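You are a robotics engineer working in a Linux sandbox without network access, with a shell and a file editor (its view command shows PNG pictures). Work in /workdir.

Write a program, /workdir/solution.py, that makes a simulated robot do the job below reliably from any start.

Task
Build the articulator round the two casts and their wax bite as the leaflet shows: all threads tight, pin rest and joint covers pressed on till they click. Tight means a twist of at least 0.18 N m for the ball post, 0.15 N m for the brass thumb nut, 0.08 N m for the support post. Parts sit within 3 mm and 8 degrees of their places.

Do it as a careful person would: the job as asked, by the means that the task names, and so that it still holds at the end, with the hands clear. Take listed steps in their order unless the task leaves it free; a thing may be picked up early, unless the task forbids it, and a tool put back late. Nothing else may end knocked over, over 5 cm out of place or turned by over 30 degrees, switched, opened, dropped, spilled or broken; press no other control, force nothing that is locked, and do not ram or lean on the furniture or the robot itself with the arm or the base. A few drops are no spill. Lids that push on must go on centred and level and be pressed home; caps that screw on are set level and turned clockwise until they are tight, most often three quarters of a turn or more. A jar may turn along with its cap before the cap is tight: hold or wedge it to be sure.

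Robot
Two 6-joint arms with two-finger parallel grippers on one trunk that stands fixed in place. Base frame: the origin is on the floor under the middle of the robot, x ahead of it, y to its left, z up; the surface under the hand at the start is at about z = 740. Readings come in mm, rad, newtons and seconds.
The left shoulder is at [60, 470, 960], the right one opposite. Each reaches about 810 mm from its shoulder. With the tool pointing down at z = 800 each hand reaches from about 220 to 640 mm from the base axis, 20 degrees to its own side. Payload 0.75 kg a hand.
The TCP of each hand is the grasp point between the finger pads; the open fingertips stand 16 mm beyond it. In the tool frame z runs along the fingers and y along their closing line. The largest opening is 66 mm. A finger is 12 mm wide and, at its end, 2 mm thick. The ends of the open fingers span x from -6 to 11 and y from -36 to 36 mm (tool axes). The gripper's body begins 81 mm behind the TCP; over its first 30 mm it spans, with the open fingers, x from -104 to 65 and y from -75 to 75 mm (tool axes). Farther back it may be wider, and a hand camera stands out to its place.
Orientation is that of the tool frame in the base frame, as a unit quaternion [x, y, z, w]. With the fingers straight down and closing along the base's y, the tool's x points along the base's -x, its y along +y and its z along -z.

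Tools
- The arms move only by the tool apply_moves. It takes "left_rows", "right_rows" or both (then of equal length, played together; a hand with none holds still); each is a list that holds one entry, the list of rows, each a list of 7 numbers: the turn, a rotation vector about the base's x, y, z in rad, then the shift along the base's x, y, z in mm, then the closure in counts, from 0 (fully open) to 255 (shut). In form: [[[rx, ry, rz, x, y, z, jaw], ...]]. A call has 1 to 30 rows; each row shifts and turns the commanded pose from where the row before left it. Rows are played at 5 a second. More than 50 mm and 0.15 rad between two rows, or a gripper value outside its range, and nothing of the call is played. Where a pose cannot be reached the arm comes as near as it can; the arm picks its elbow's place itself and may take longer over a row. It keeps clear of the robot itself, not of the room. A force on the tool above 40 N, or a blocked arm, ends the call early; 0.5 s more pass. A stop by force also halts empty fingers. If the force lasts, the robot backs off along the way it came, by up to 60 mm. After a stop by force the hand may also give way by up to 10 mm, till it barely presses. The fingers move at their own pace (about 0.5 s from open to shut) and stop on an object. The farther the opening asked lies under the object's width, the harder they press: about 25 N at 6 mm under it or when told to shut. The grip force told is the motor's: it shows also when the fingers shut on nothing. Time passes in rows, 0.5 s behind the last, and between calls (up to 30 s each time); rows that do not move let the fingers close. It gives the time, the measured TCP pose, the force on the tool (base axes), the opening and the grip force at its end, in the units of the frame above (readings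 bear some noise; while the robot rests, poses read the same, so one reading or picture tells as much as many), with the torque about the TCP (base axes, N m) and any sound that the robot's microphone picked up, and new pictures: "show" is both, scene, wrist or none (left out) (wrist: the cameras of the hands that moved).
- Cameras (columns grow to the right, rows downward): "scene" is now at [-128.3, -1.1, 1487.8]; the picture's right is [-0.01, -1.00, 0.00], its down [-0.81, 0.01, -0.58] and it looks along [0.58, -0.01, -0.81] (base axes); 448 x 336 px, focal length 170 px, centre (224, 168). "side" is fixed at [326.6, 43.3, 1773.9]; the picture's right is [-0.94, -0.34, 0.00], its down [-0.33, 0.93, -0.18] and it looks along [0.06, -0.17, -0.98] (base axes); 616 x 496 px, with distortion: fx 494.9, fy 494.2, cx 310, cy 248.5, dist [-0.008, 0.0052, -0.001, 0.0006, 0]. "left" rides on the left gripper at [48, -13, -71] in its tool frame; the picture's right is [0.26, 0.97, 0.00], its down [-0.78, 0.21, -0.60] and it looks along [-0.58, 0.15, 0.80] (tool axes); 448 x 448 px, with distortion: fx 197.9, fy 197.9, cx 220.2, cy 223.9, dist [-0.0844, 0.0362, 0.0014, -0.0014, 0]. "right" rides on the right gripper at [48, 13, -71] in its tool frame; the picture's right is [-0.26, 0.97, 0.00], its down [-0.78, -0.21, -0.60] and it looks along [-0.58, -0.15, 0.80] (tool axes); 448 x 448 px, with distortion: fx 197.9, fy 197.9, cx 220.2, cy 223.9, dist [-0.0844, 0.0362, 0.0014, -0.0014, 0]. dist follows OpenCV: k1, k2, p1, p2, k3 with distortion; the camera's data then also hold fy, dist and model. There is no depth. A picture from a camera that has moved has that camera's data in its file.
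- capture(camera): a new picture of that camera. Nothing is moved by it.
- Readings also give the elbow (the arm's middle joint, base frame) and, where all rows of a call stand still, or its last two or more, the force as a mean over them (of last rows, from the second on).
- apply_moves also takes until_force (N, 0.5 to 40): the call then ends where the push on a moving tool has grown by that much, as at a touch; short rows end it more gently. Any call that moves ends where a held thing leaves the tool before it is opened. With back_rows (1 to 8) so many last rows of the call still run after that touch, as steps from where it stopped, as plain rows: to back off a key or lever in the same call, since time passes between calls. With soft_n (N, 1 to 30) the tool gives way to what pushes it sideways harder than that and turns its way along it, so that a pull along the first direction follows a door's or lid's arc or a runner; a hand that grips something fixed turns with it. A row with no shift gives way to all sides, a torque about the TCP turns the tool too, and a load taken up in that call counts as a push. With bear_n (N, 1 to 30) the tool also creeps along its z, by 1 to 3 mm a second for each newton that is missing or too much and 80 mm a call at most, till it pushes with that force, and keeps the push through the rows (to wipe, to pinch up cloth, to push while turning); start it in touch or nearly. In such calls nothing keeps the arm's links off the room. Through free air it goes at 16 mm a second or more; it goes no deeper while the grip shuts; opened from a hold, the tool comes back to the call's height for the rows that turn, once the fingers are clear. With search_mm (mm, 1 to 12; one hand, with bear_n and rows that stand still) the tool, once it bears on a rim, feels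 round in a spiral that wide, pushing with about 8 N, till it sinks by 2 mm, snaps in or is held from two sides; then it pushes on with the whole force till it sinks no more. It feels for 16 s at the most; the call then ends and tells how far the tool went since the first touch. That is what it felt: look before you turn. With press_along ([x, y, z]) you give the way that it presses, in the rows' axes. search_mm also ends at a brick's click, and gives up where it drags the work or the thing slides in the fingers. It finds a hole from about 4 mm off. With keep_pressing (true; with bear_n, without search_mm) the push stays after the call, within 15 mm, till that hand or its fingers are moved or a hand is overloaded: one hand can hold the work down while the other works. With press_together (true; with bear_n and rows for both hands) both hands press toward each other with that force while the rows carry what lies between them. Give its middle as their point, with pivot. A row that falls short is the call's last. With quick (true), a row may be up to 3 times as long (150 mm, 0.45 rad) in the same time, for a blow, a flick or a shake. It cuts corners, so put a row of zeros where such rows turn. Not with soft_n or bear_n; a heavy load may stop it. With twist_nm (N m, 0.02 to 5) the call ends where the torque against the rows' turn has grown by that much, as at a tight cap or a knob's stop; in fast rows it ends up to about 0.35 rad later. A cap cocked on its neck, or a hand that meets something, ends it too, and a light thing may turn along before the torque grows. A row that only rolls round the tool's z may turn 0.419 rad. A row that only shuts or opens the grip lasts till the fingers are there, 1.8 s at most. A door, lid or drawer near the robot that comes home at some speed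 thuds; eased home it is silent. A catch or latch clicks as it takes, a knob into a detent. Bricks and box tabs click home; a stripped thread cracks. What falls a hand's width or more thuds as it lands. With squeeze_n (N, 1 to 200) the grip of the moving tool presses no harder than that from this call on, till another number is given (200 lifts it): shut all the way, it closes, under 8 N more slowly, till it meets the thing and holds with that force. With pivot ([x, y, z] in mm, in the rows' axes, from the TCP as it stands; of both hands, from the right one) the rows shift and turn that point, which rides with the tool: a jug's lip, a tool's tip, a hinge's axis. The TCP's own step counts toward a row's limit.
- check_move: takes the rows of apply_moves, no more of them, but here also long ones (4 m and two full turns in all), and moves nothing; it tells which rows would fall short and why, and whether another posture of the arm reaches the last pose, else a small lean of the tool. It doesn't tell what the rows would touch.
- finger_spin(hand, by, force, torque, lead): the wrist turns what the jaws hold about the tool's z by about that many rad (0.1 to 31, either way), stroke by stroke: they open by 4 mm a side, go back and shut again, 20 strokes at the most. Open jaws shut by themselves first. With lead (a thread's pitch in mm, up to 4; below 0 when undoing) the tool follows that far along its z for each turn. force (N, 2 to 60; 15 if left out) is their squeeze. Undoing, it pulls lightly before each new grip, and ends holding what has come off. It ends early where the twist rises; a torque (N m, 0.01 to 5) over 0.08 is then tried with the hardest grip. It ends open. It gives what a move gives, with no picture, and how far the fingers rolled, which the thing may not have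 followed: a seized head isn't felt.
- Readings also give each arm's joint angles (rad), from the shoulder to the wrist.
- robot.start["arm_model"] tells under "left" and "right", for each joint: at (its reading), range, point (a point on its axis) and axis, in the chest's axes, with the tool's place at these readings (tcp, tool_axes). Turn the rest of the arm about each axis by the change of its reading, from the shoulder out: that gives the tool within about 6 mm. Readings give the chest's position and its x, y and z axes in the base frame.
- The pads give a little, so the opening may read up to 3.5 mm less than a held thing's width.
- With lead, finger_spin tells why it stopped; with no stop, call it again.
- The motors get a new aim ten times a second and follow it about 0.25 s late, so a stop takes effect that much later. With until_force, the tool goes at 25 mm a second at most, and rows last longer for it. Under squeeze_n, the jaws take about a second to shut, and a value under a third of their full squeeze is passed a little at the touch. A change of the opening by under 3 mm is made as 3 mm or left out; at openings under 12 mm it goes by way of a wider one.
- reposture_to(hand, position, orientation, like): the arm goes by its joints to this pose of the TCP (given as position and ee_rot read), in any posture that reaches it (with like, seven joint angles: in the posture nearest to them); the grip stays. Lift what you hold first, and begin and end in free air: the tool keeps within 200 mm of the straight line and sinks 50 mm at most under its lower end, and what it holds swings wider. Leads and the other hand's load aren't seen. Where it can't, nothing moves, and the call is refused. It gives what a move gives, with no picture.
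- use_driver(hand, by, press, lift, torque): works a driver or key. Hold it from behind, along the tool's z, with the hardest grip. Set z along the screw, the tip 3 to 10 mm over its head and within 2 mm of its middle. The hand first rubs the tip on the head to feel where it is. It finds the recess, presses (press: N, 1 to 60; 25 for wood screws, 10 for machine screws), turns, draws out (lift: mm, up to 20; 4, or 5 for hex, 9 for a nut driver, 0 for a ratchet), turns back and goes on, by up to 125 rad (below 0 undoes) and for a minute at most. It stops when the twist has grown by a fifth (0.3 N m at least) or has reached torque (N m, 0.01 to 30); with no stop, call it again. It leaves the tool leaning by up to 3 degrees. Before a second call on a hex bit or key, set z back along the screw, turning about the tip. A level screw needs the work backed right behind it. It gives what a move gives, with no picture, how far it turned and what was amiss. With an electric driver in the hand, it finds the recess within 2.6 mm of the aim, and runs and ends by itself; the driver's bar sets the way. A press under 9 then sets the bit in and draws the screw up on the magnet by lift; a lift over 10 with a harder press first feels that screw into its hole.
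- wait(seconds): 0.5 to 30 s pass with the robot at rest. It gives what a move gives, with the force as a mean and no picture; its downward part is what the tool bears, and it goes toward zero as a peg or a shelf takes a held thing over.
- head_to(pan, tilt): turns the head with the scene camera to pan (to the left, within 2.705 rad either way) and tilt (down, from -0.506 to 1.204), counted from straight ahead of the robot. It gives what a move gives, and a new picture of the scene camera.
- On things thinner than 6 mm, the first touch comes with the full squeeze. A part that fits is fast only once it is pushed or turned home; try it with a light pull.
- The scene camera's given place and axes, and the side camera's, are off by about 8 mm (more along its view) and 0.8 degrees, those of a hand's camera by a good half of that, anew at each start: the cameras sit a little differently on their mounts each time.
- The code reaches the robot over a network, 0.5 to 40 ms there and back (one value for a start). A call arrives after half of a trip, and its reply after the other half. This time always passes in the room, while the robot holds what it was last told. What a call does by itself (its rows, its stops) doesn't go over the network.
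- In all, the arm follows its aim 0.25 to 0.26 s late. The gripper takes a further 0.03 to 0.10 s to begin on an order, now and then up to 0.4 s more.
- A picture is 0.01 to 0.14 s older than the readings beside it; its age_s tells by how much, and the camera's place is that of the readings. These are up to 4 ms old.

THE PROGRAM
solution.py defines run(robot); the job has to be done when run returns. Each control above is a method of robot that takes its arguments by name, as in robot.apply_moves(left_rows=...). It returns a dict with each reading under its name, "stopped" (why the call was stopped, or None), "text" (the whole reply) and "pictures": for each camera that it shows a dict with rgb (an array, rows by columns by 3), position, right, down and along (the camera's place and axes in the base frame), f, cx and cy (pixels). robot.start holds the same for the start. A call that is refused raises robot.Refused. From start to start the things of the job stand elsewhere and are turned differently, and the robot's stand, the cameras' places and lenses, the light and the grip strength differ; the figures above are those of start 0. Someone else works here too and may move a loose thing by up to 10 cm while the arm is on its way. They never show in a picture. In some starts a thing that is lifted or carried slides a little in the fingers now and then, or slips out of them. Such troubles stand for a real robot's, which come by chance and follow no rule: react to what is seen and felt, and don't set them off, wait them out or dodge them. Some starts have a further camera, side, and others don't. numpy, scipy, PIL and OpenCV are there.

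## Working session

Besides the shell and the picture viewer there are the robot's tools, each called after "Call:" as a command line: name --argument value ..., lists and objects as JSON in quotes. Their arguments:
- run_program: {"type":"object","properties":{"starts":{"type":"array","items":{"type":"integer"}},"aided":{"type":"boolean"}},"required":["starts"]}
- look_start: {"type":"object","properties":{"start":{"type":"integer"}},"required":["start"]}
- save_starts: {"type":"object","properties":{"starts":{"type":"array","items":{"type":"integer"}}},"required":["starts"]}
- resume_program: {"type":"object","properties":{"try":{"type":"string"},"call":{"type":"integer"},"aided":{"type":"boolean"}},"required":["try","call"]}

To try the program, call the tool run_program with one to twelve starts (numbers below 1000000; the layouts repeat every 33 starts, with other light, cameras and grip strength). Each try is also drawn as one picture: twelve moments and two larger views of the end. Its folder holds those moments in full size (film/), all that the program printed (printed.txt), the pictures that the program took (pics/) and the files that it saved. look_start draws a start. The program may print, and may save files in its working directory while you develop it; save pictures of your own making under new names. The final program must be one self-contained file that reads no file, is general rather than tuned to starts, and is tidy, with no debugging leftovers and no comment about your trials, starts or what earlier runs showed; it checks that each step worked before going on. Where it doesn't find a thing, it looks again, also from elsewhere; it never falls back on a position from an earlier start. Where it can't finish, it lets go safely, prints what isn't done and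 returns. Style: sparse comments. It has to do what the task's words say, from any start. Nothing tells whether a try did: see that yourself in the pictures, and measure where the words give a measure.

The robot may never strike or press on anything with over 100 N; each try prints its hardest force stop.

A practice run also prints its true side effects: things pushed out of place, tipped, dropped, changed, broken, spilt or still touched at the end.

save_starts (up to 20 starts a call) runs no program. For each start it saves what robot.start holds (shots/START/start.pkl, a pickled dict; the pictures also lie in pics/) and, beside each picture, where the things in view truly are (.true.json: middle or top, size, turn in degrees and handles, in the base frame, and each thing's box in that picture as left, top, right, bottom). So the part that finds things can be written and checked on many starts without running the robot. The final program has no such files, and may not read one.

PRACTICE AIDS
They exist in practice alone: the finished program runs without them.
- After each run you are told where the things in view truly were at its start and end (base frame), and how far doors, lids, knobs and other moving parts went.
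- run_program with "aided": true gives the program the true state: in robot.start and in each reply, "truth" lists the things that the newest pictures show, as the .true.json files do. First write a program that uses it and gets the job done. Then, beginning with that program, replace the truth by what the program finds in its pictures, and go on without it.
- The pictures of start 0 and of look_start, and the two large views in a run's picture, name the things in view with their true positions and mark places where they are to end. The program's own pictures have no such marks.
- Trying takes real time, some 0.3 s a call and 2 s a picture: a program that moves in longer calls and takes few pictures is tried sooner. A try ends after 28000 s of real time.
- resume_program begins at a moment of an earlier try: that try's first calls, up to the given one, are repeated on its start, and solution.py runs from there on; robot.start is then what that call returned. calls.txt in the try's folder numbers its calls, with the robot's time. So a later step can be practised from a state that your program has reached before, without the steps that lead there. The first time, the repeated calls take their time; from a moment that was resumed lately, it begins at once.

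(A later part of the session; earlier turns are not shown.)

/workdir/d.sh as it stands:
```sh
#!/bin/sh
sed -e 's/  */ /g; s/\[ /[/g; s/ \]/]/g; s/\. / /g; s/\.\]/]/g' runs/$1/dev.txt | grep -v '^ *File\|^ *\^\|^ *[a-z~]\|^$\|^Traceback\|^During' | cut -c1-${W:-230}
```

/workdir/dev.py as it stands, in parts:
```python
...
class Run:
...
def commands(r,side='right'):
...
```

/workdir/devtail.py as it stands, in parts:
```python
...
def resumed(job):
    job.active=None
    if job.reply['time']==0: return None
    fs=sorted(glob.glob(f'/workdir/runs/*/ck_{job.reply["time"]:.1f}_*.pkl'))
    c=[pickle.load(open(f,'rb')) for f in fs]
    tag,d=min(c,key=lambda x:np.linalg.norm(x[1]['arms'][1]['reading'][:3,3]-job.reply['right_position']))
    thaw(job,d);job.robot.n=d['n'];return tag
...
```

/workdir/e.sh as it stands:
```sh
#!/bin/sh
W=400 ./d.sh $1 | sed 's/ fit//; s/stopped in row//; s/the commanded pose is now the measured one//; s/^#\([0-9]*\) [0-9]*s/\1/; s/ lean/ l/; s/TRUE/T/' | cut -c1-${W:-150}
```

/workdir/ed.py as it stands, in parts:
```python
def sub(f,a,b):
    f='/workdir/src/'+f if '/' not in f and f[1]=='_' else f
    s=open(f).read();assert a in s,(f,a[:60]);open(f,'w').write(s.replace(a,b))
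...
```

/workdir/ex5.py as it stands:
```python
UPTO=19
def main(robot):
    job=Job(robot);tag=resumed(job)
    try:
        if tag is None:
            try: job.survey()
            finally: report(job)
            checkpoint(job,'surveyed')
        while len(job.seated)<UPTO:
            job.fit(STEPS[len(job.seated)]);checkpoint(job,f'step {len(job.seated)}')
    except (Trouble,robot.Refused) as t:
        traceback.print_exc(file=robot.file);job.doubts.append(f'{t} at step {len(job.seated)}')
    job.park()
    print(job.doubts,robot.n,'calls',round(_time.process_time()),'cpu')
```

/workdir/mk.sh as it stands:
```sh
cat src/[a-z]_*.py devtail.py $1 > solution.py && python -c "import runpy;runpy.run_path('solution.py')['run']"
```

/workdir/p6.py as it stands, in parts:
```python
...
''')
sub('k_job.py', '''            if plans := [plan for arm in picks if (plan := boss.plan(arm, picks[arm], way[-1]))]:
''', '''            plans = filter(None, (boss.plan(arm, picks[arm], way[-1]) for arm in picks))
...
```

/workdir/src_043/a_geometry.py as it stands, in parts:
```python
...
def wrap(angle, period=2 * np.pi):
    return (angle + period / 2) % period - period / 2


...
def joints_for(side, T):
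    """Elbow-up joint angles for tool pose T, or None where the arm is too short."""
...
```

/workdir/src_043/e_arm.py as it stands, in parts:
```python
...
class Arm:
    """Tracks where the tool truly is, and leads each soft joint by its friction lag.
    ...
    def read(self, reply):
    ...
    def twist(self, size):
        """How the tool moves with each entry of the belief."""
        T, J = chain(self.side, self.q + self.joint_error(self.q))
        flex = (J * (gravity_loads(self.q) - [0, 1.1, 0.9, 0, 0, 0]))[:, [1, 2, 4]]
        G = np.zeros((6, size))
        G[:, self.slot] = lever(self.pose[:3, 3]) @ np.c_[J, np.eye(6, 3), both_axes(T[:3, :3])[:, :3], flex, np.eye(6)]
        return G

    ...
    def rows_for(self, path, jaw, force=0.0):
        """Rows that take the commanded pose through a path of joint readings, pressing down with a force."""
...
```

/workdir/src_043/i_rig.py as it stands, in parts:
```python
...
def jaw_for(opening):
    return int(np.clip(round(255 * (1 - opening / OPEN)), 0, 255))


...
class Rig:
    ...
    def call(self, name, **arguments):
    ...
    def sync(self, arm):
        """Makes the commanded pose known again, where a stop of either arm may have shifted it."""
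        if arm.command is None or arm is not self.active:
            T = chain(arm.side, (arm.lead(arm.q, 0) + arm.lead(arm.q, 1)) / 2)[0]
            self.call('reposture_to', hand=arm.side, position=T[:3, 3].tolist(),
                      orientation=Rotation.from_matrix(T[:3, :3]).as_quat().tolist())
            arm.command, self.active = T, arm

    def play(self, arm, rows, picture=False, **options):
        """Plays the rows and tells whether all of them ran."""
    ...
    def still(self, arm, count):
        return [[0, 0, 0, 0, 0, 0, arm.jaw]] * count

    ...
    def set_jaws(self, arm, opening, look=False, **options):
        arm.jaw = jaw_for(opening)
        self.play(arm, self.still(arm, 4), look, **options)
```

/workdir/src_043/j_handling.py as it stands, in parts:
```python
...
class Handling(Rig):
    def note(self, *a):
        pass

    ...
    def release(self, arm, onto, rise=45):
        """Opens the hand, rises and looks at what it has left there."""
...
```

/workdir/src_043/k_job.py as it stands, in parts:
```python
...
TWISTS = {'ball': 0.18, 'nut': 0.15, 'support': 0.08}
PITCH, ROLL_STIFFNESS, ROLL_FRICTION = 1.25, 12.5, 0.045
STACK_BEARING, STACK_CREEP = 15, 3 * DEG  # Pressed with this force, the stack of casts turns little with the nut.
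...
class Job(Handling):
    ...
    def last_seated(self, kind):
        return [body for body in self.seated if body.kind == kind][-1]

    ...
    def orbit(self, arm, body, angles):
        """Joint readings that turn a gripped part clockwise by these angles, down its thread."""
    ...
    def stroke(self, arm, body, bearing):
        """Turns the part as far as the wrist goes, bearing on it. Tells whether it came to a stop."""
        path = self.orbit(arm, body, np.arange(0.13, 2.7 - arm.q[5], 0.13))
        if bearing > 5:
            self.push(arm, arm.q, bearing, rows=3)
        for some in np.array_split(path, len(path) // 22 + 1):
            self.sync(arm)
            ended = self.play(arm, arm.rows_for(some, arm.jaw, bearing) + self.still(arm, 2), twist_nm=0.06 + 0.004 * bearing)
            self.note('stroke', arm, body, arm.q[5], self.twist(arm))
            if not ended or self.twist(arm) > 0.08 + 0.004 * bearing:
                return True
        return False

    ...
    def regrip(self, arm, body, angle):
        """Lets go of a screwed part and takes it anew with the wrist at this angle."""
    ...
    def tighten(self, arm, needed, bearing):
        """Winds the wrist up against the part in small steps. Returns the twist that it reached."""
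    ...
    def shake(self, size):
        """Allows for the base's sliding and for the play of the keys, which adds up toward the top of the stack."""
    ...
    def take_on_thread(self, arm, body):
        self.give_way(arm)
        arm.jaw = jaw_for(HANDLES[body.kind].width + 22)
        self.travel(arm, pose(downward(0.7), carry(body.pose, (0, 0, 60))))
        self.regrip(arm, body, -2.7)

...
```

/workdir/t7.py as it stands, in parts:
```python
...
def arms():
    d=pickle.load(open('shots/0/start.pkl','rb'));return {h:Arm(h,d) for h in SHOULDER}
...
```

View /workdir/v/a.png

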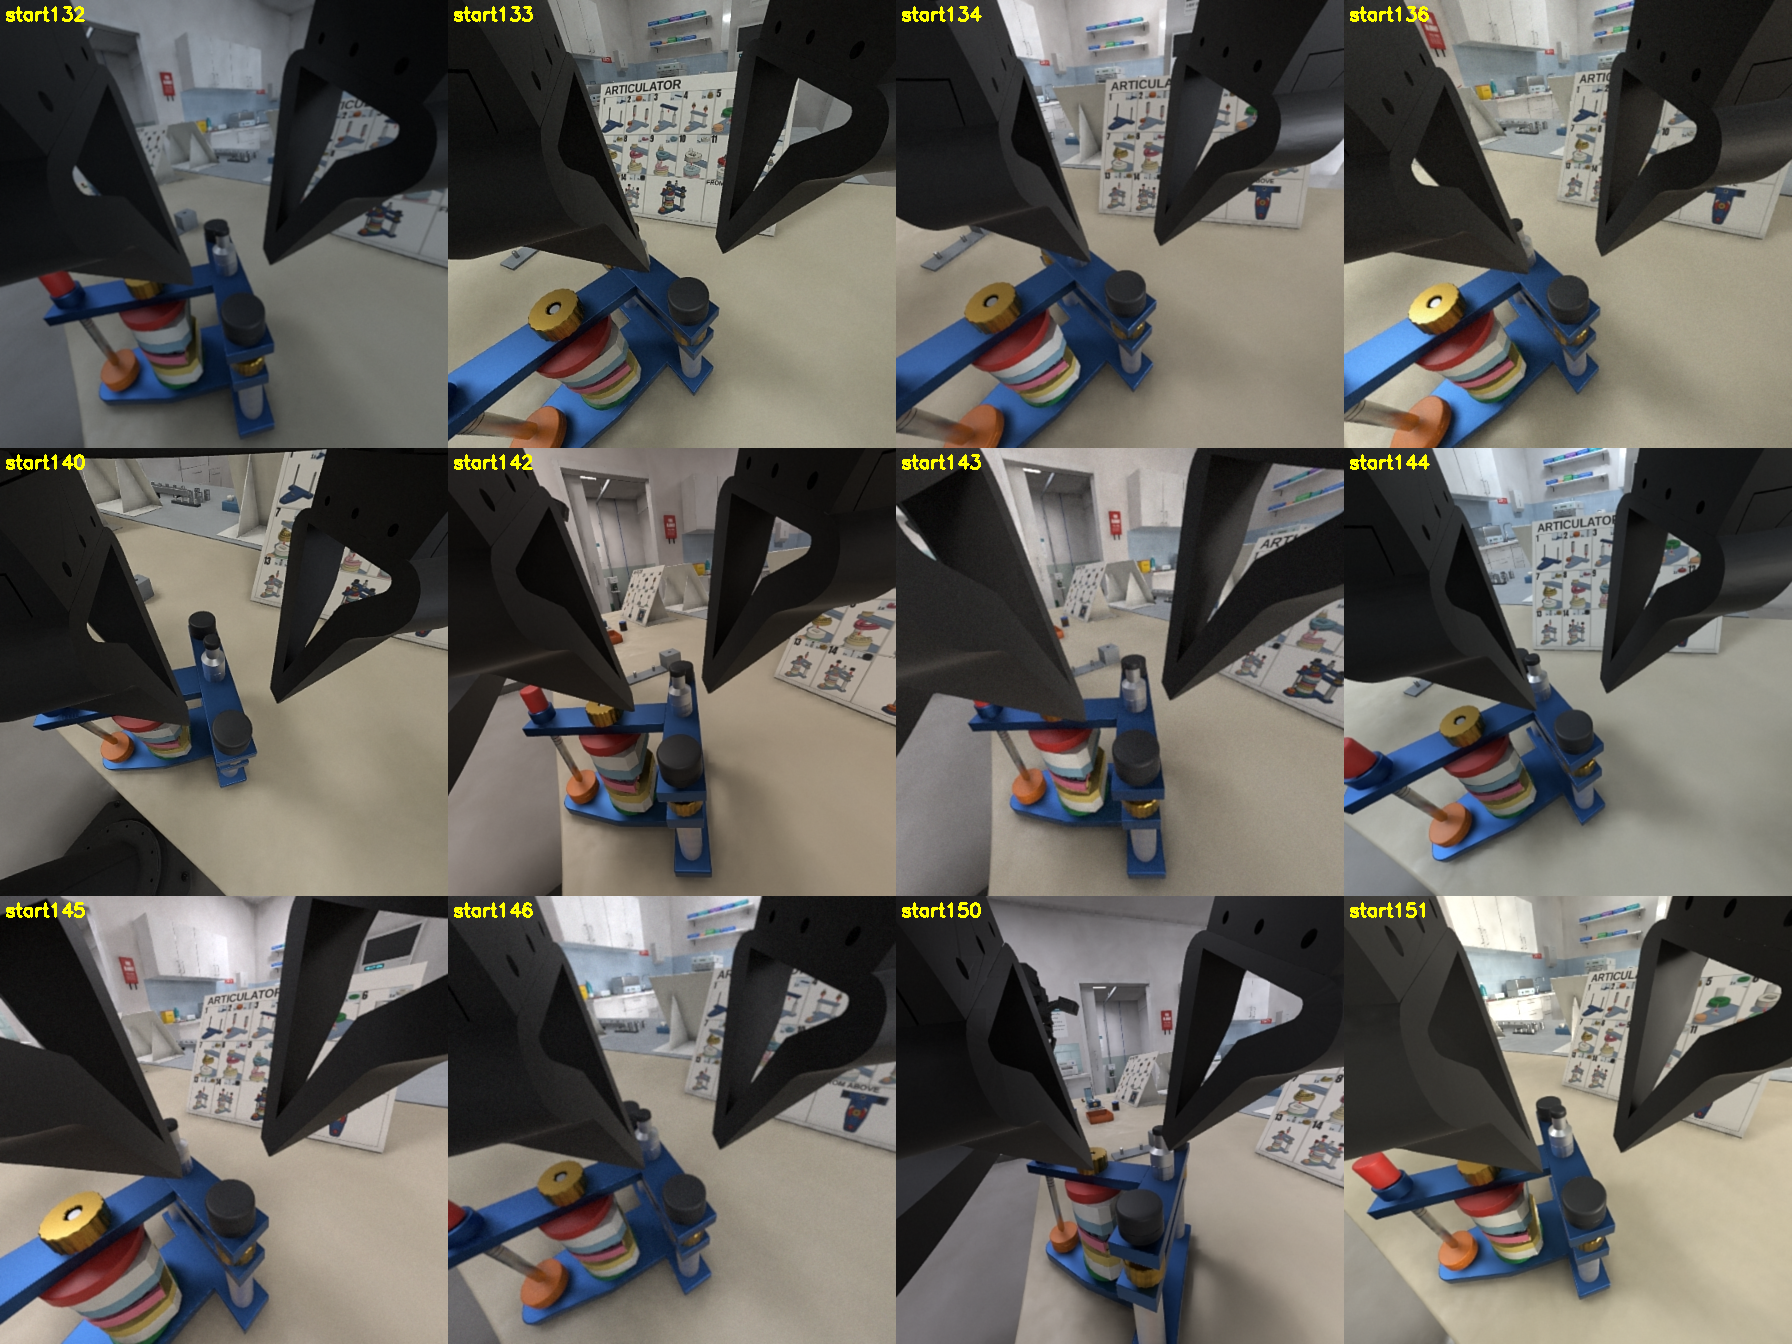

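```bash
cd /workdir; python - <<'E'
import glob,re,numpy as np
for d in sorted(glob.glob('runs/043*')+glob.glob('runs/039*')):
    t=open(d+'/dev.txt').read()
    s=[(m[0],float(m[1]),float(m[2])) for m in re.findall(r'stroke (\w+) .*\] (\S+) (\S+)\n',t)]
    free=[x[2] for x in s if x[1]>2.5 and x[2]<0.08 and x[0]!='nut']
    if free: print(d[9:],'free %.3f+-%.3f'%(np.mean(free),np.std(free)),'|',' / '.join(' '.join(str(int(float(v))) for v in x.split()[-3:]) for x in re.findall(r'tighten .*\] \[(.*)\]',t)), len(re.findall('snap|click',t)))
E
grep -n "tighten" runs/043_start133/dev.txt | cut -c1-200;  grep -n "tighten" runs/043_start140/dev.txt | cut -c1-200
```

```text
start102 free 0.022+-0.030 | 22 25 27 / 20 23 26 / 8 20 24 / 7 12 15 3
start104 free 0.007+-0.029 | 8 9 17 / 18 25 25 / 19 25 34 / 9 25 26 / 9 12 16 3
start106 free 0.012+-0.033 | 18 25 23 / 23 21 29 / 13 13 15 / 16 21 28 / 10 13 13 4
start108 free 0.022+-0.032 | 8 5 5 / 17 25 31 / 19 26 25 / 11 15 15 / 16 19 23 / 8 14 15 3
start114 free 0.019+-0.025 | 18 25 27 / 20 23 30 / 14 15 16 / 17 20 21 / 0 12 18 3
start115 free 0.006+-0.029 | 21 22 29 / 19 23 27 / 21 19 23 / 8 14 13 4
start116 free 0.004+-0.045 | 21 23 27 / 10 14 17 / 0 16 32 / 19 20 14 / 7 12 15 3
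start119 free 0.006+-0.018 | 2 0 -1 / 15 11 7 / 17 25 25 / 17 25 24 1
start122 free 0.022+-0.019 | 16 21 28 / 9 7 6 / 21 26 29 / 14 13 11 / 14 22 26 / 11 12 14 3
start126 free 0.002+-0.024 | 8 11 21 / 24 22 26 / 11 19 25 / 7 16 11 3
start129 free 0.011+-0.031 | 17 26 24 / 10 9 17 / 13 31 38 / 19 17 24 / 12 10 15 3
start132 free 0.008+-0.031 | 17 20 29 / 21 25 30 / 9 24 27 / 13 8 17 3
start133 free 0.007+-0.026 | 2 2 2 / 20 22 27 / 19 24 24 / 14 20 22 / 8 9 9 3
start134 free -0.005+-0.024 | 3 0 0 / 15 7 7 / 20 23 26 / 18 25 27 / 16 22 27 / 7 9 16 3
start136 free 0.016+-0.037 | 22 24 27 / 15 25 24 / 18 21 21 / 0 16 16 3
start140 free 0.012+-0.029 | 7 12 16 / 8 35 32 / 21 20 28 / 15 6 13 / 13 24 24 / 7 13 11 3
start142 free 0.011+-0.028 | 8 12 13 / 18 24 27 / 15 23 26 / 13 21 26 / 9 11 14 3
start143 free 0.009+-0.036 | 17 20 19 / 0 18 30 / 19 24 27 / 8 16 11 / 3 15 29 / 9 15 14 3
start144 free -0.005+-0.028 | 23 25 26 / 8 13 22 / 9 30 25 / 14 13 16 / 12 18 24 / 0 11 17 3
start145 free 0.018+-0.029 | 13 18 16 / 16 27 30 / 21 26 21 / 16 20 24 / 4 16 14 3
start146 free -0.015+-0.033 | 23 22 31 / 7 21 9 / 20 20 30 / 11 12 16 4
start150 free 0.025+-0.035 | 14 7 10 / 18 29 23 / 17 18 29 / 15 18 26 / 13 11 15 3
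start151 free -0.003+-0.034 | 21 23 25 / 23 22 23 / 17 23 18 / 10 14 15 3
152:#258 611s tighten r w24.5 lean0 F[ -9. -12.   1.] [ 0.  -0.   4.1  3.5  5.8  3.6 -0.1  3.3  0.6  0.8  4.5  3.9  2.6  2.   2.7]
159:#288 670s tighten r w24.5 lean0 F[ 1. -1.  3.] [ 0.   8.4  7.6  8.1  5.   3.1  6.8 10.4 20.  22.1 27. ]
187:#360 848s tighten r w24.5 lean0 F[ 0. -0. -1.] [ 0.   7.2 13.9 19.1 18.5 19.2 24.3 24.6]
346:#654 1592s tighten r w28.4 lean0 F[ 4.  6. 19.] [ 0.  14.4 20.8 22.9]
378:#735 1785s tighten r w16.8 lean0 F[-2. -3.  1.] [ 0.  10.8 11.  10.1  8.2  4.5 11.   8.3 10.5 11.   5.5  3.7  8.   9.1  9.9]
172:#293 695s tighten r w24.4 lean0 F[-4. -4.  1.] [ 0.   6.3 11.8 12.9 13.2 16.3 17.5 14.8 12.6  5.7  4.5  5.9  7.1 12.1 16. ]
176:#307 716s tighten r w24.4 lean0 F[ 3.  1. -0.] [ 0.   8.5 35.1 32.2]
224:#413 970s tighten r w24.8 lean1 F[ 6.  3. -0.] [ 0.  14.  14.9 10.1 13.1 14.2 17.8 20.1 21.1 20.1 28.9]
382:#699 1693s tighten r w28.1 lean1 F[-3. -2. 16.] [ 0.  -1.6  4.1 10.1 11.6 14.2 15.2 14.5 11.4 16.2 10.9 15.6 15.   6.7 13.8]
386:#715 1718s tighten r w28.6 lean1 F[ 4.  4. 17.] [ 0.  13.  24.  24.3]
413:#777 1885s tighten r w16.8 lean0 F[-6. -6. -1.] [ 0.   8.3  8.7  8.6  7.5 13.9 11.6]
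```

```bash
cd /workdir; sed -n '/^def commands/,$p' dev.py; cat > t42.py <<'E'
from dev import *
import re
for s in sys.argv[2:]:
    r=Run(s);C=commands(r);t=open(r.d+'/dev.txt').read()
    for n,w,x in re.findall(r'#(\d+) \d+s tighten r w(\S+) .*\] \[(.*)\]',t):
        if abs(float(w)-float(sys.argv[1]))>1.5: continue
        n=int(n);k=len(x.split())-1;a=[];b=[];q=[]
        for i in range(n-k,n+1):
            o=r.log[i][2];arm=Arm('right',o);a.append(o['right_ft_torque'][2]);b.append(12.5*wrap((joints_for('right',C[i])-arm.q)[5]));q.append(arm.q[5])
        f=lambda v:' '.join('%3d'%round(x) for x in v)
        print(s[9:],n,'grip',round(o['right_grasp_force'],1),'\n  T ',f(np.array(a)*100),'\n  L ',f(np.array(b)*100),'\n  q ',f((np.array(q)-q[0])*1000))
E
python t42.py 17 043_start132 043_start133 043_start134 043_start140 043_start142 043_start146 043_start150 039_start106 039_start122
```

```text
def commands(r,side='right'):
    T=None;out={}
    for i,(n,kw,o) in enumerate(r.log):
        if n=='reposture_to' and kw['hand']==side: T=pose(Rotation.from_quat(kw['orientation']).as_matrix(),kw['position'])
        elif n=='apply_moves' and side+'_rows' in kw and T is not None:
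            for row in kw[side+'_rows'][0]: T=moved(T,np.r_[row[3:6],row[:3]])
        if o.get('stopped') or n=='finger_spin': T=None
        for l in r.L:
            if l[0]==i+r.off and l[2]: T=l[2]['arms'][side=='right']['command']
        if T is not None and 'time' in o: out[i+r.off]=(joints_for(side,T),Arm(side,o).q,o)
    return outTraceback (most recent call last):
  File "/workdir/t42.py", line 9, in <module>
    o=r.log[i][2];arm=Arm('right',o);a.append(o['right_ft_torque'][2]);b.append(12.5*wrap((joints_for('right',C[i])-arm.q)[5]));q.append(arm.q[5])
                                                                                           ~~~~~~~~~~^^^^^^^^^^^^^^
  File "/workdir/src/a_geometry.py", line 107, in joints_for
    w = T[:3, 3] - T[:3, 2] * HAND - SHOULDER[side]
        ~^^^^^^^
TypeError: tuple indices must be integers or slices, not tuple
```

```bash
cd /workdir; sed -i "s/joints_for('right',C\[i\])/C[i][0]/" t42.py; python t42.py 17 043_start132 043_start133 043_start134 043_start140 043_start142 043_start146 043_start150 039_start106 039_start122; python t42.py 24.5 043_start140 043_start133;  python t42.py 28.4 043_start140 039_start122
```

```text
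132 776 grip 25.8 
  T    1  12   7  17  10  10  12  13  17 
  L    7  13  13  20  15  11  25  14  28 
  q    0  12  29  44  70  97 112 149 168
133 735 grip 30.1 
  T    1  19  19  13  15  10  17  14  12  18   9   8  13  13  14 
  L    0  12  12  16  10   8  14  12  18  13  11   8  12  14  15 
  q    0   6  24  41  67  93 114 144 169 203 235 267 294 322 352
134 764 grip 31.1 
  T   -1  10  15  16  14  18 
  L   -2  13  19   9  14  24 
  q    0   5  17  46  64  80
140 777 grip 33.0 
  T    1  10  12  11  12  15  11 
  L    1  16  14  15  12  22  21 
  q    0   4  23  43  67  83 110
142 738 grip 26.4 
  T   -3   8  14  11  10  10  13   8  13  16 
  L    3  17  15  13  16  22  22  19  20  23 
  q    0   5  25  46  66  85 111 141 171 198
146 787 grip 30.1 
  T    5  17  17  20  22 
  L   -3  11  15  14  20 
  q    0   5  20  41  58
150 824 grip 28.1 
  T   -3   9  13  12  20 
  L    3  18  22  20  19 
  q    0   4  19  40  63
106 777 grip 27.9 
  T   -8   5  14  14  13  11  16  17  16  14  18  17 
  L   -1  14  21  18  18  18  14   8  17  15  17  19 
  q    0   4  17  39  61  85 114 147 170 201 230 258
122 835 grip 33.1 
  T   -2   7  11  13  17  18 
  L   -3  10  17  19  16  20 
  q    0   6  18  37  61  82
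140 293 grip 31.1 
  T   -4   9  15  16  21  21  20  21  17  10   8  10  12  20  23 
  L   -7  13  18  19  14  21  24  18  17  10  10  11  11  13  18 
  q    0   0  14  33  59  78 101 134 164 200 230 259 289 318 344
140 307 grip 33.4 
  T    3   8  42  35 
  L   -2  18  37  38 
  q    0   0   3  22
140 413 grip 33.2 
  T   -4  14  17  14  21  17  22  26  26  24  30 
  L    9  23  22  15  14  20  23  23  25  25  37 
  q    0   5  24  49  72  91 115 142 171 201 222
133 258 grip 30.0 
  T    2   4   3   3   7   4   6   6   3   5   4   7   5   8   6 
  L    1   5  14  13  14  12   3  10   7   6  14  10   9   5   8 
  q    0  13  23  44  66  91 124 147 179 210 233 267 297 330 358
133 288 grip 30.4 
  T   -1  12  12   9  10   4  11  14  23  22  34 
  L   -1  14  12  16   9  11  12  16  26  31  29 
  q    0   4  24  41  68  90 116 141 163 189 220
133 360 grip 30.8 
  T    0  10  14  19  21  26  30  31 
  L   -1  13  23  28  25  21  28  27 
  q    0   4  15  30  55  82 103 131
140 699 grip 33.0 
  T   -4   6   7  13  17  21  18  22  18  17  18  21  22  11  20 
  L   -1   0  10  16  15  16  21  16  14  24  13  19  17  11  17 
  q    0  15  25  40  63  86 108 141 172 194 233 258 290 324 350
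140 715 grip 32.9 
  T    3  15  27  32 
  L    5  20  30  26 
  q    0   4  14  38
122 661 grip 30.4 
  T   -4  10  11   8   6   0   7   2   8   7  16  19  22  20  17 
  L   -6  14  16   8  13  10   2   9   5  12  15  18  16  15  15 
  q    0  -1  16  42  61  87 119 142 175 199 227 254 286 317 347
122 752 grip 31.2 
  T    0  -2   5   5  -1  -7   4  14  18  23  29 
  L   -1   1   9   5   4   0   6  25  20  30  33 
  q    0  14  26  49  72  99 120 133 167 189 217
```

```bash
cd /workdir; grep CHECK runs/043_start133/dev.txt | tail -5; cat > ex13.py <<'E'
def main(robot):
    job=Job(robot);tag=resumed(job);arm=job.arms['right'];body=job.last_seated('support')
    job.take_on_thread(arm,body)
    for k in range(5):
        job.regrip(arm,body,0)
        job.tighten(arm,0.3,0)
    job.regrip(arm,body,-2)
    for k in range(4):
        job.tighten(arm,0.3,0)
    arm.held=body;job.shake(0.4);job.release(arm,job.base)
    job.note('end',arm,job.last_seated('arm'));job.note('end',arm,job.base)
E
sh mk.sh ex13.py
```

```text
CHECKPOINT step 15 call 657
CHECKPOINT step 16 call 738
CHECKPOINT step 17 call 811
CHECKPOINT step 18 call 830
CHECKPOINT step 19 call 849
```

Call:
resume_program --try "043_start133" --call 738

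```text
start 133: the program ran to its end; ended at 2045 s after 182 calls; force stops 0; side effects: none; picture: runs/044_start133/film.png
truly, at the start (base frame, mm): articulator base middle [528.0, -129.0, 794.0], turned -88.0 degrees; pillar middle [528.0, 185.0, 781.0], turned -90.0 degrees; pillar middle [476.0, 185.0, 781.0], turned -90.0 degrees; cross bar middle [354.0, 76.0, 746.0], turned -62.0 degrees; green mounting plate middle [371.0, -423.0, 747.0], turned -87.0 degrees; plaster block middle [552.0, -337.0, 751.0], turned -104.0 degrees; lower cast middle [488.0, -426.0, 752.0], turned -106.0 degrees; wax bite middle [332.0, -277.0, 745.0], turned -91.0 degrees; upper cast middle [458.0, -300.0, 754.0], turned -107.0 degrees; plaster block middle [484.0, -545.0, 751.0], turned -87.0 degrees; red mounting plate middle [621.0, -439.0, 756.0], turned -100.0 degrees; upper arm middle [516.0, 58.0, 751.0], turned -92.0 degrees; guide pin middle [579.0, 186.0, 812.0], turned -90.0 degrees; ball post middle [378.0, -66.0, 758.0], turned -112.0 degrees; ball post middle [398.0, -152.0, 758.0], turned -118.0 degrees; pin rest middle [335.0, -133.0, 748.0], turned -111.0 degrees
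truly, at the end (base frame, mm): articulator base middle [382.0, -104.0, 794.0], turned -115.0 degrees; pillar middle [418.0, -182.0, 790.0], turned -103.0 degrees; pillar middle [465.0, -83.0, 790.0], turned -160.0 degrees; cross bar middle [443.0, -132.0, 831.0], turned -115.0 degrees; green mounting plate middle [383.0, -105.0, 762.0], turned -115.0 degrees; plaster block middle [382.0, -105.0, 844.0], turned -115.0 degrees; lower cast middle [383.0, -106.0, 794.0], turned -116.0 degrees; wax bite middle [379.0, -104.0, 807.0], turned -116.0 degrees; upper cast middle [382.0, -105.0, 823.0], turned -115.0 degrees; plaster block middle [383.0, -105.0, 776.0], turned -116.0 degrees; red mounting plate middle [382.0, -106.0, 866.0], turned 65.0 degrees; upper arm middle [384.0, -106.0, 871.0], turned -115.0 degrees; guide pin middle [579.0, 186.0, 812.0], turned -90.0 degrees; ball post middle [419.0, -182.0, 855.0], turned -162.0 degrees; ball post middle [465.0, -82.0, 855.0], turned -102.0 degrees; pin rest middle [327.0, -79.0, 763.0], turned -116.0 degrees
```

```bash
cd /workdir; W=200 ./e.sh 044_start133; python t42.py 17 044_start133
```

```text
747 regrip support 0.82 B[0.1 65 130.4] y59.9 t0.4 r w17.0 l0 F[9 8 0]
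754 regrip support 0.71 B[-1.1 65.4 130.4] y59.1 t0.3 r w17.0 l0 F[-2 -1 1]
768 tighten r w16.8 l0 F[2 1 2] [0 5.7 13.3 8.2 9.6 9.5 7.4 8.3 6.5 5.9 6.5 6.6 7.9 5.7 9.5]
776 regrip support 0.74 B[-0.8 65.7 130.4] y59.4 t0.3 r w17.0 l0 F[-4 -4 -1]
790 tighten r w16.8 l1 F[-1 -3 2] [0 7.2 10.3 8.3 8.6 11.2 9.8 9.1 4.9 8.2 7.2 4.1 6.5 9.7 7.6]
797 regrip support 0.75 B[-0.7 65.8 130.5] y58.9 t0.4 r w17.0 l0 F[-7 -5 -0]
811 tighten r w16.8 l0 F[-6 -6 -0] [0 12 8.5 6.9 9.1 11.9 7.5 11.4 12.7 6.8 3.2 8.1 9.4 6.3 6]
819 regrip support 0.79 B[-0.9 65.7 130.4] y58.6 t0.4 r w16.8 l0 F[-12 -7 1]
833 tighten r w16.8 l0 F[-8 -6 0] [0 5.5 18.4 12 12.8 16.5 14.5 16.1 10.3 14.3 5.3 8.2 7.2 7.1 7.2]
841 regrip support 0.76 B[-1.3 65.8 130.6] y58.1 t0.5 r w16.8 l0 F[2 0 -0]
855 tighten r w16.8 l0 F[0 -1 0] [0 13.1 19 16 11.6 9.4 9.6 7.8 13.2 5.5 11.8 6.8 4.7 9.5 -0.6]
862 regrip support 0.79 B[-0.8 65.1 129.7] y57.7 t0.4 r w17.0 l0 F[-3 -3 2]
876 tighten r w16.8 l0 F[4 4 7] [0 9.6 12.9 13.3 13.4 9.1 12.2 13.5 3.8 3.8 3.4 9.3 3 9.1 7.2]
890 tighten r w17.0 l0 F[-2 -1 0] [0 10.9 17.2 15.5 17.3 18.9 8.8 19.8 19.2 17.7 13 14.9 15.5 12.3 9.7]
904 tighten r w17.0 l1 F[-1 -3 0] [0 13.3 9.8 6.4 11.1 12 7.5 8.3 8.9 12.4 11.8 10.7 16.1 13.4 7.9]
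918 tighten r w16.7 l1 F[9 5 4] [0 11.6 8.4 11.1 8.1 3.4 0.7 6.5 2.1 3.8 1.8 7.7 0.5 8.4 13.8]
920 end arm 0.66 B[-0 0.4 120.8] y-0.3 t0.0 r w28.6 l1 F[-1 -1 -5]
920 end base 0.98 W[380 -107.8 739.9] y-114.7 t0.1 r w28.6 l1 F[-1 -1 -5]Traceback (most recent call last):
  File "/workdir/t42.py", line 9, in <module>
    o=r.log[i][2];arm=Arm('right',o);a.append(o['right_ft_torque'][2]);b.append(12.5*wrap((C[i][0]-arm.q)[5]));q.append(arm.q[5])
      ~~~~~^^^
IndexError: list index out of range
```

```bash
cd /workdir; cat > ex13.py <<'E'
def main(robot):
    job=Job(robot);tag=resumed(job);arm=job.arms['right'];body=job.last_seated('support')
    job.take_on_thread(arm,body)
    def probe(x,pace,tag):
        job.sync(arm);q0=arm.q[5];n=int(0.9/pace)
        path=job.orbit(arm,body,np.arange(1,n+1)*pace)
        ended=job.play(arm,arm.rows_for(path,arm.jaw,0)+job.still(arm,2),twist_nm=x)
        job.note(tag,arm,None,x,pace,'ran' if ended else 'STOP',arm.q[5]-q0,job.twist(arm))
    for x,pace in [(0.08,.05),(0.11,.05),(0.14,.05),(0.18,.05),(0.11,.13),(0.14,.13),(0.18,.13),(0.22,.13)]:
        job.regrip(arm,body,-0.3);probe(x,pace,'probe')
    for tq in (0.1,0.14):
        job.regrip(arm,body,0)
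        o=job.call('finger_spin',hand='right',by=1.5,force=30,torque=tq,lead=1.25);arm.command=None;arm.jaw=jaw_for(arm.width)
    job.regrip(arm,body,-2)
    job.set_jaws(arm,45)
    for x in (0.04,0.06,0.08): probe(x,.13,'air')
    arm.held=body;job.shake(0.4);job.release(arm,job.base)
    job.note('end',arm,job.last_seated('arm'));job.note('end',arm,job.base)
E
sh mk.sh ex13.py
```

```text
(no output)
```

Call:
resume_program --try "043_start133" --call 738

```text
start 133: the program ran to its end; ended at 2047 s after 119 calls; force stops 0; side effects: none; picture: runs/045_start133/film.png
truly, at the start (base frame, mm): articulator base middle [528.0, -129.0, 794.0], turned -88.0 degrees; pillar middle [528.0, 185.0, 781.0], turned -90.0 degrees; pillar middle [476.0, 185.0, 781.0], turned -90.0 degrees; cross bar middle [354.0, 76.0, 746.0], turned -62.0 degrees; green mounting plate middle [371.0, -423.0, 747.0], turned -87.0 degrees; plaster block middle [552.0, -337.0, 751.0], turned -104.0 degrees; lower cast middle [488.0, -426.0, 752.0], turned -106.0 degrees; wax bite middle [332.0, -277.0, 745.0], turned -91.0 degrees; upper cast middle [458.0, -300.0, 754.0], turned -107.0 degrees; plaster block middle [484.0, -545.0, 751.0], turned -87.0 degrees; red mounting plate middle [621.0, -439.0, 756.0], turned -100.0 degrees; upper arm middle [516.0, 58.0, 751.0], turned -92.0 degrees; guide pin middle [579.0, 186.0, 812.0], turned -90.0 degrees; ball post middle [378.0, -66.0, 758.0], turned -112.0 degrees; ball post middle [398.0, -152.0, 758.0], turned -118.0 degrees; pin rest middle [335.0, -133.0, 748.0], turned -111.0 degrees
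truly, at the end (base frame, mm): articulator base middle [382.0, -104.0, 794.0], turned -114.0 degrees; pillar middle [419.0, -182.0, 790.0], turned -103.0 degrees; pillar middle [465.0, -82.0, 790.0], turned -160.0 degrees; cross bar middle [443.0, -131.0, 831.0], turned -114.0 degrees; green mounting plate middle [383.0, -105.0, 762.0], turned -115.0 degrees; plaster block middle [382.0, -106.0, 844.0], turned -115.0 degrees; lower cast middle [383.0, -105.0, 794.0], turned -116.0 degrees; plaster block middle [383.0, -105.0, 776.0], turned -116.0 degrees; red mounting plate middle [382.0, -106.0, 866.0], turned 65.0 degrees; upper arm middle [384.0, -106.0, 871.0], turned -114.0 degrees; guide pin middle [579.0, 186.0, 812.0], turned -90.0 degrees; ball post middle [420.0, -182.0, 855.0], turned -161.0 degrees; ball post middle [465.0, -82.0, 855.0], turned -102.0 degrees; pin rest middle [327.0, -79.0, 763.0], turned -116.0 degrees; brass thumb nut middle [382.0, -106.0, 877.0], turned -55.0 degrees; joint cover middle [613.0, -245.0, 748.0], turned -101.0 degrees
```

```bash
cd /workdir; d=$(ls runs | tail -1); echo $d; grep -v "regrip" runs/$d/dev.txt | cut -c1-330
```

```text
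045_start133
  #756 apply_moves {'twist_nm': 0.08} STOP stopped in row 3 (right hand): the torque grew by the amount asked; the commanded pose is now the measured one []
#757 1829s probe r w16.8 lean1 F[ 3.  1. -0.] 0.08 0.05 STOP 0.11 -0.1
  #767 apply_moves {'twist_nm': 0.11} STOP stopped in row 3 (right hand): the torque grew by the amount asked; the commanded pose is now the measured one []
#768 1848s probe r w16.8 lean0 F[1. 1. 1.] 0.11 0.05 STOP 0.11 -0.06
#776 1867s probe r w17.0 lean0 F[ 5.  4. 10.] 0.14 0.05 ran 0.89 0.11
  #783 apply_moves {'twist_nm': 0.18} STOP stopped in row 8 (right hand): the torque grew by the amount asked; the commanded pose is now the measured one []
#784 1884s probe r w16.8 lean0 F[2. 2. 1.] 0.18 0.05 STOP 0.31 -0.1
  #793 apply_moves {'twist_nm': 0.11} STOP stopped in row 3 (right hand): the torque grew by the amount asked; the commanded pose is now the measured one []
#794 1901s probe r w16.8 lean0 F[ 2.  0. -0.] 0.11 0.13 STOP 0.25 -0.15
  #803 apply_moves {'twist_nm': 0.14} STOP stopped in row 3 (right hand): the torque grew by the amount asked; the commanded pose is now the measured one []
#804 1919s probe r w16.8 lean0 F[0. 2. 0.] 0.14 0.13 STOP 0.27 -0.16
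  #812 apply_moves {'twist_nm': 0.18} STOP stopped in row 4 (right hand): the torque grew by the amount asked; the commanded pose is now the measured one []
#813 1934s probe r w16.8 lean0 F[2. 2. 0.] 0.18 0.13 STOP 0.33 -0.14
#823 1952s probe r w16.8 lean0 F[-2. -4.  1.] 0.22 0.13 ran 0.77 0.11
  #832 finger_spin {'hand': 'right', 'by': 1.5, 'force': 30, 'torque': 0.1, 'lead': 1.25} STOP the twist at the wrist rose to the torque asked for ['fingers rolled: 0.0', 'strokes: 2']
  #842 finger_spin {'hand': 'right', 'by': 1.5, 'force': 30, 'torque': 0.14, 'lead': 1.25} STOP the twist at the wrist rose to the torque asked for ['fingers rolled: 0.227', 'strokes: 2']
#853 2039s air r w45.1 lean0 F[-8. -7. -2.] 0.04 0.13 ran 0.78 -0.01
#854 2041s air r w45.1 lean0 F[-7. -5.  0.] 0.06 0.13 ran 0.77 0.03
#855 2043s air r w45.1 lean0 F[4. 3. 2.] 0.08 0.13 ran 0.78 -0.03
#857 2048s end arm fit 0.72 B[  1.    0.4 120.8] y0.0 t0.1 r w57.1 lean0 F[-3. -1. -4.]
#857 2048s end base fit 0.95 W[ 380.6 -107.1  740. ] y-114.6 t0.1 r w57.1 lean0 F[-3. -1. -4.]
```

```bash
cd /workdir; python - <<'E'
from ed import sub
sub('k_job.py', "PITCH, ROLL_STIFFNESS", "STROKE_STOPS = {'ball': 0.076, 'nut': 0.12, 'support': 0.12}\nPITCH, ROLL_STIFFNESS")
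sub('k_job.py', "twist_nm=0.06 + 0.004 * bearing)", "twist_nm=limit)")
sub('k_job.py', "self.twist(arm) > 0.08 + 0.004 * bearing:", "self.twist(arm) > limit + 0.02:")
sub('k_job.py', "        path = self.orbit(arm, body, np.arange(0.13, 2.7 - arm.q[5], 0.13))\n", "        path, limit = self.orbit(arm, body, np.arange(0.13, 2.7 - arm.q[5], 0.13)), STROKE_STOPS[body.kind]\n")
E
sh mk.sh ex5.py; cp -r src src_046
```

```text
(no output)
```

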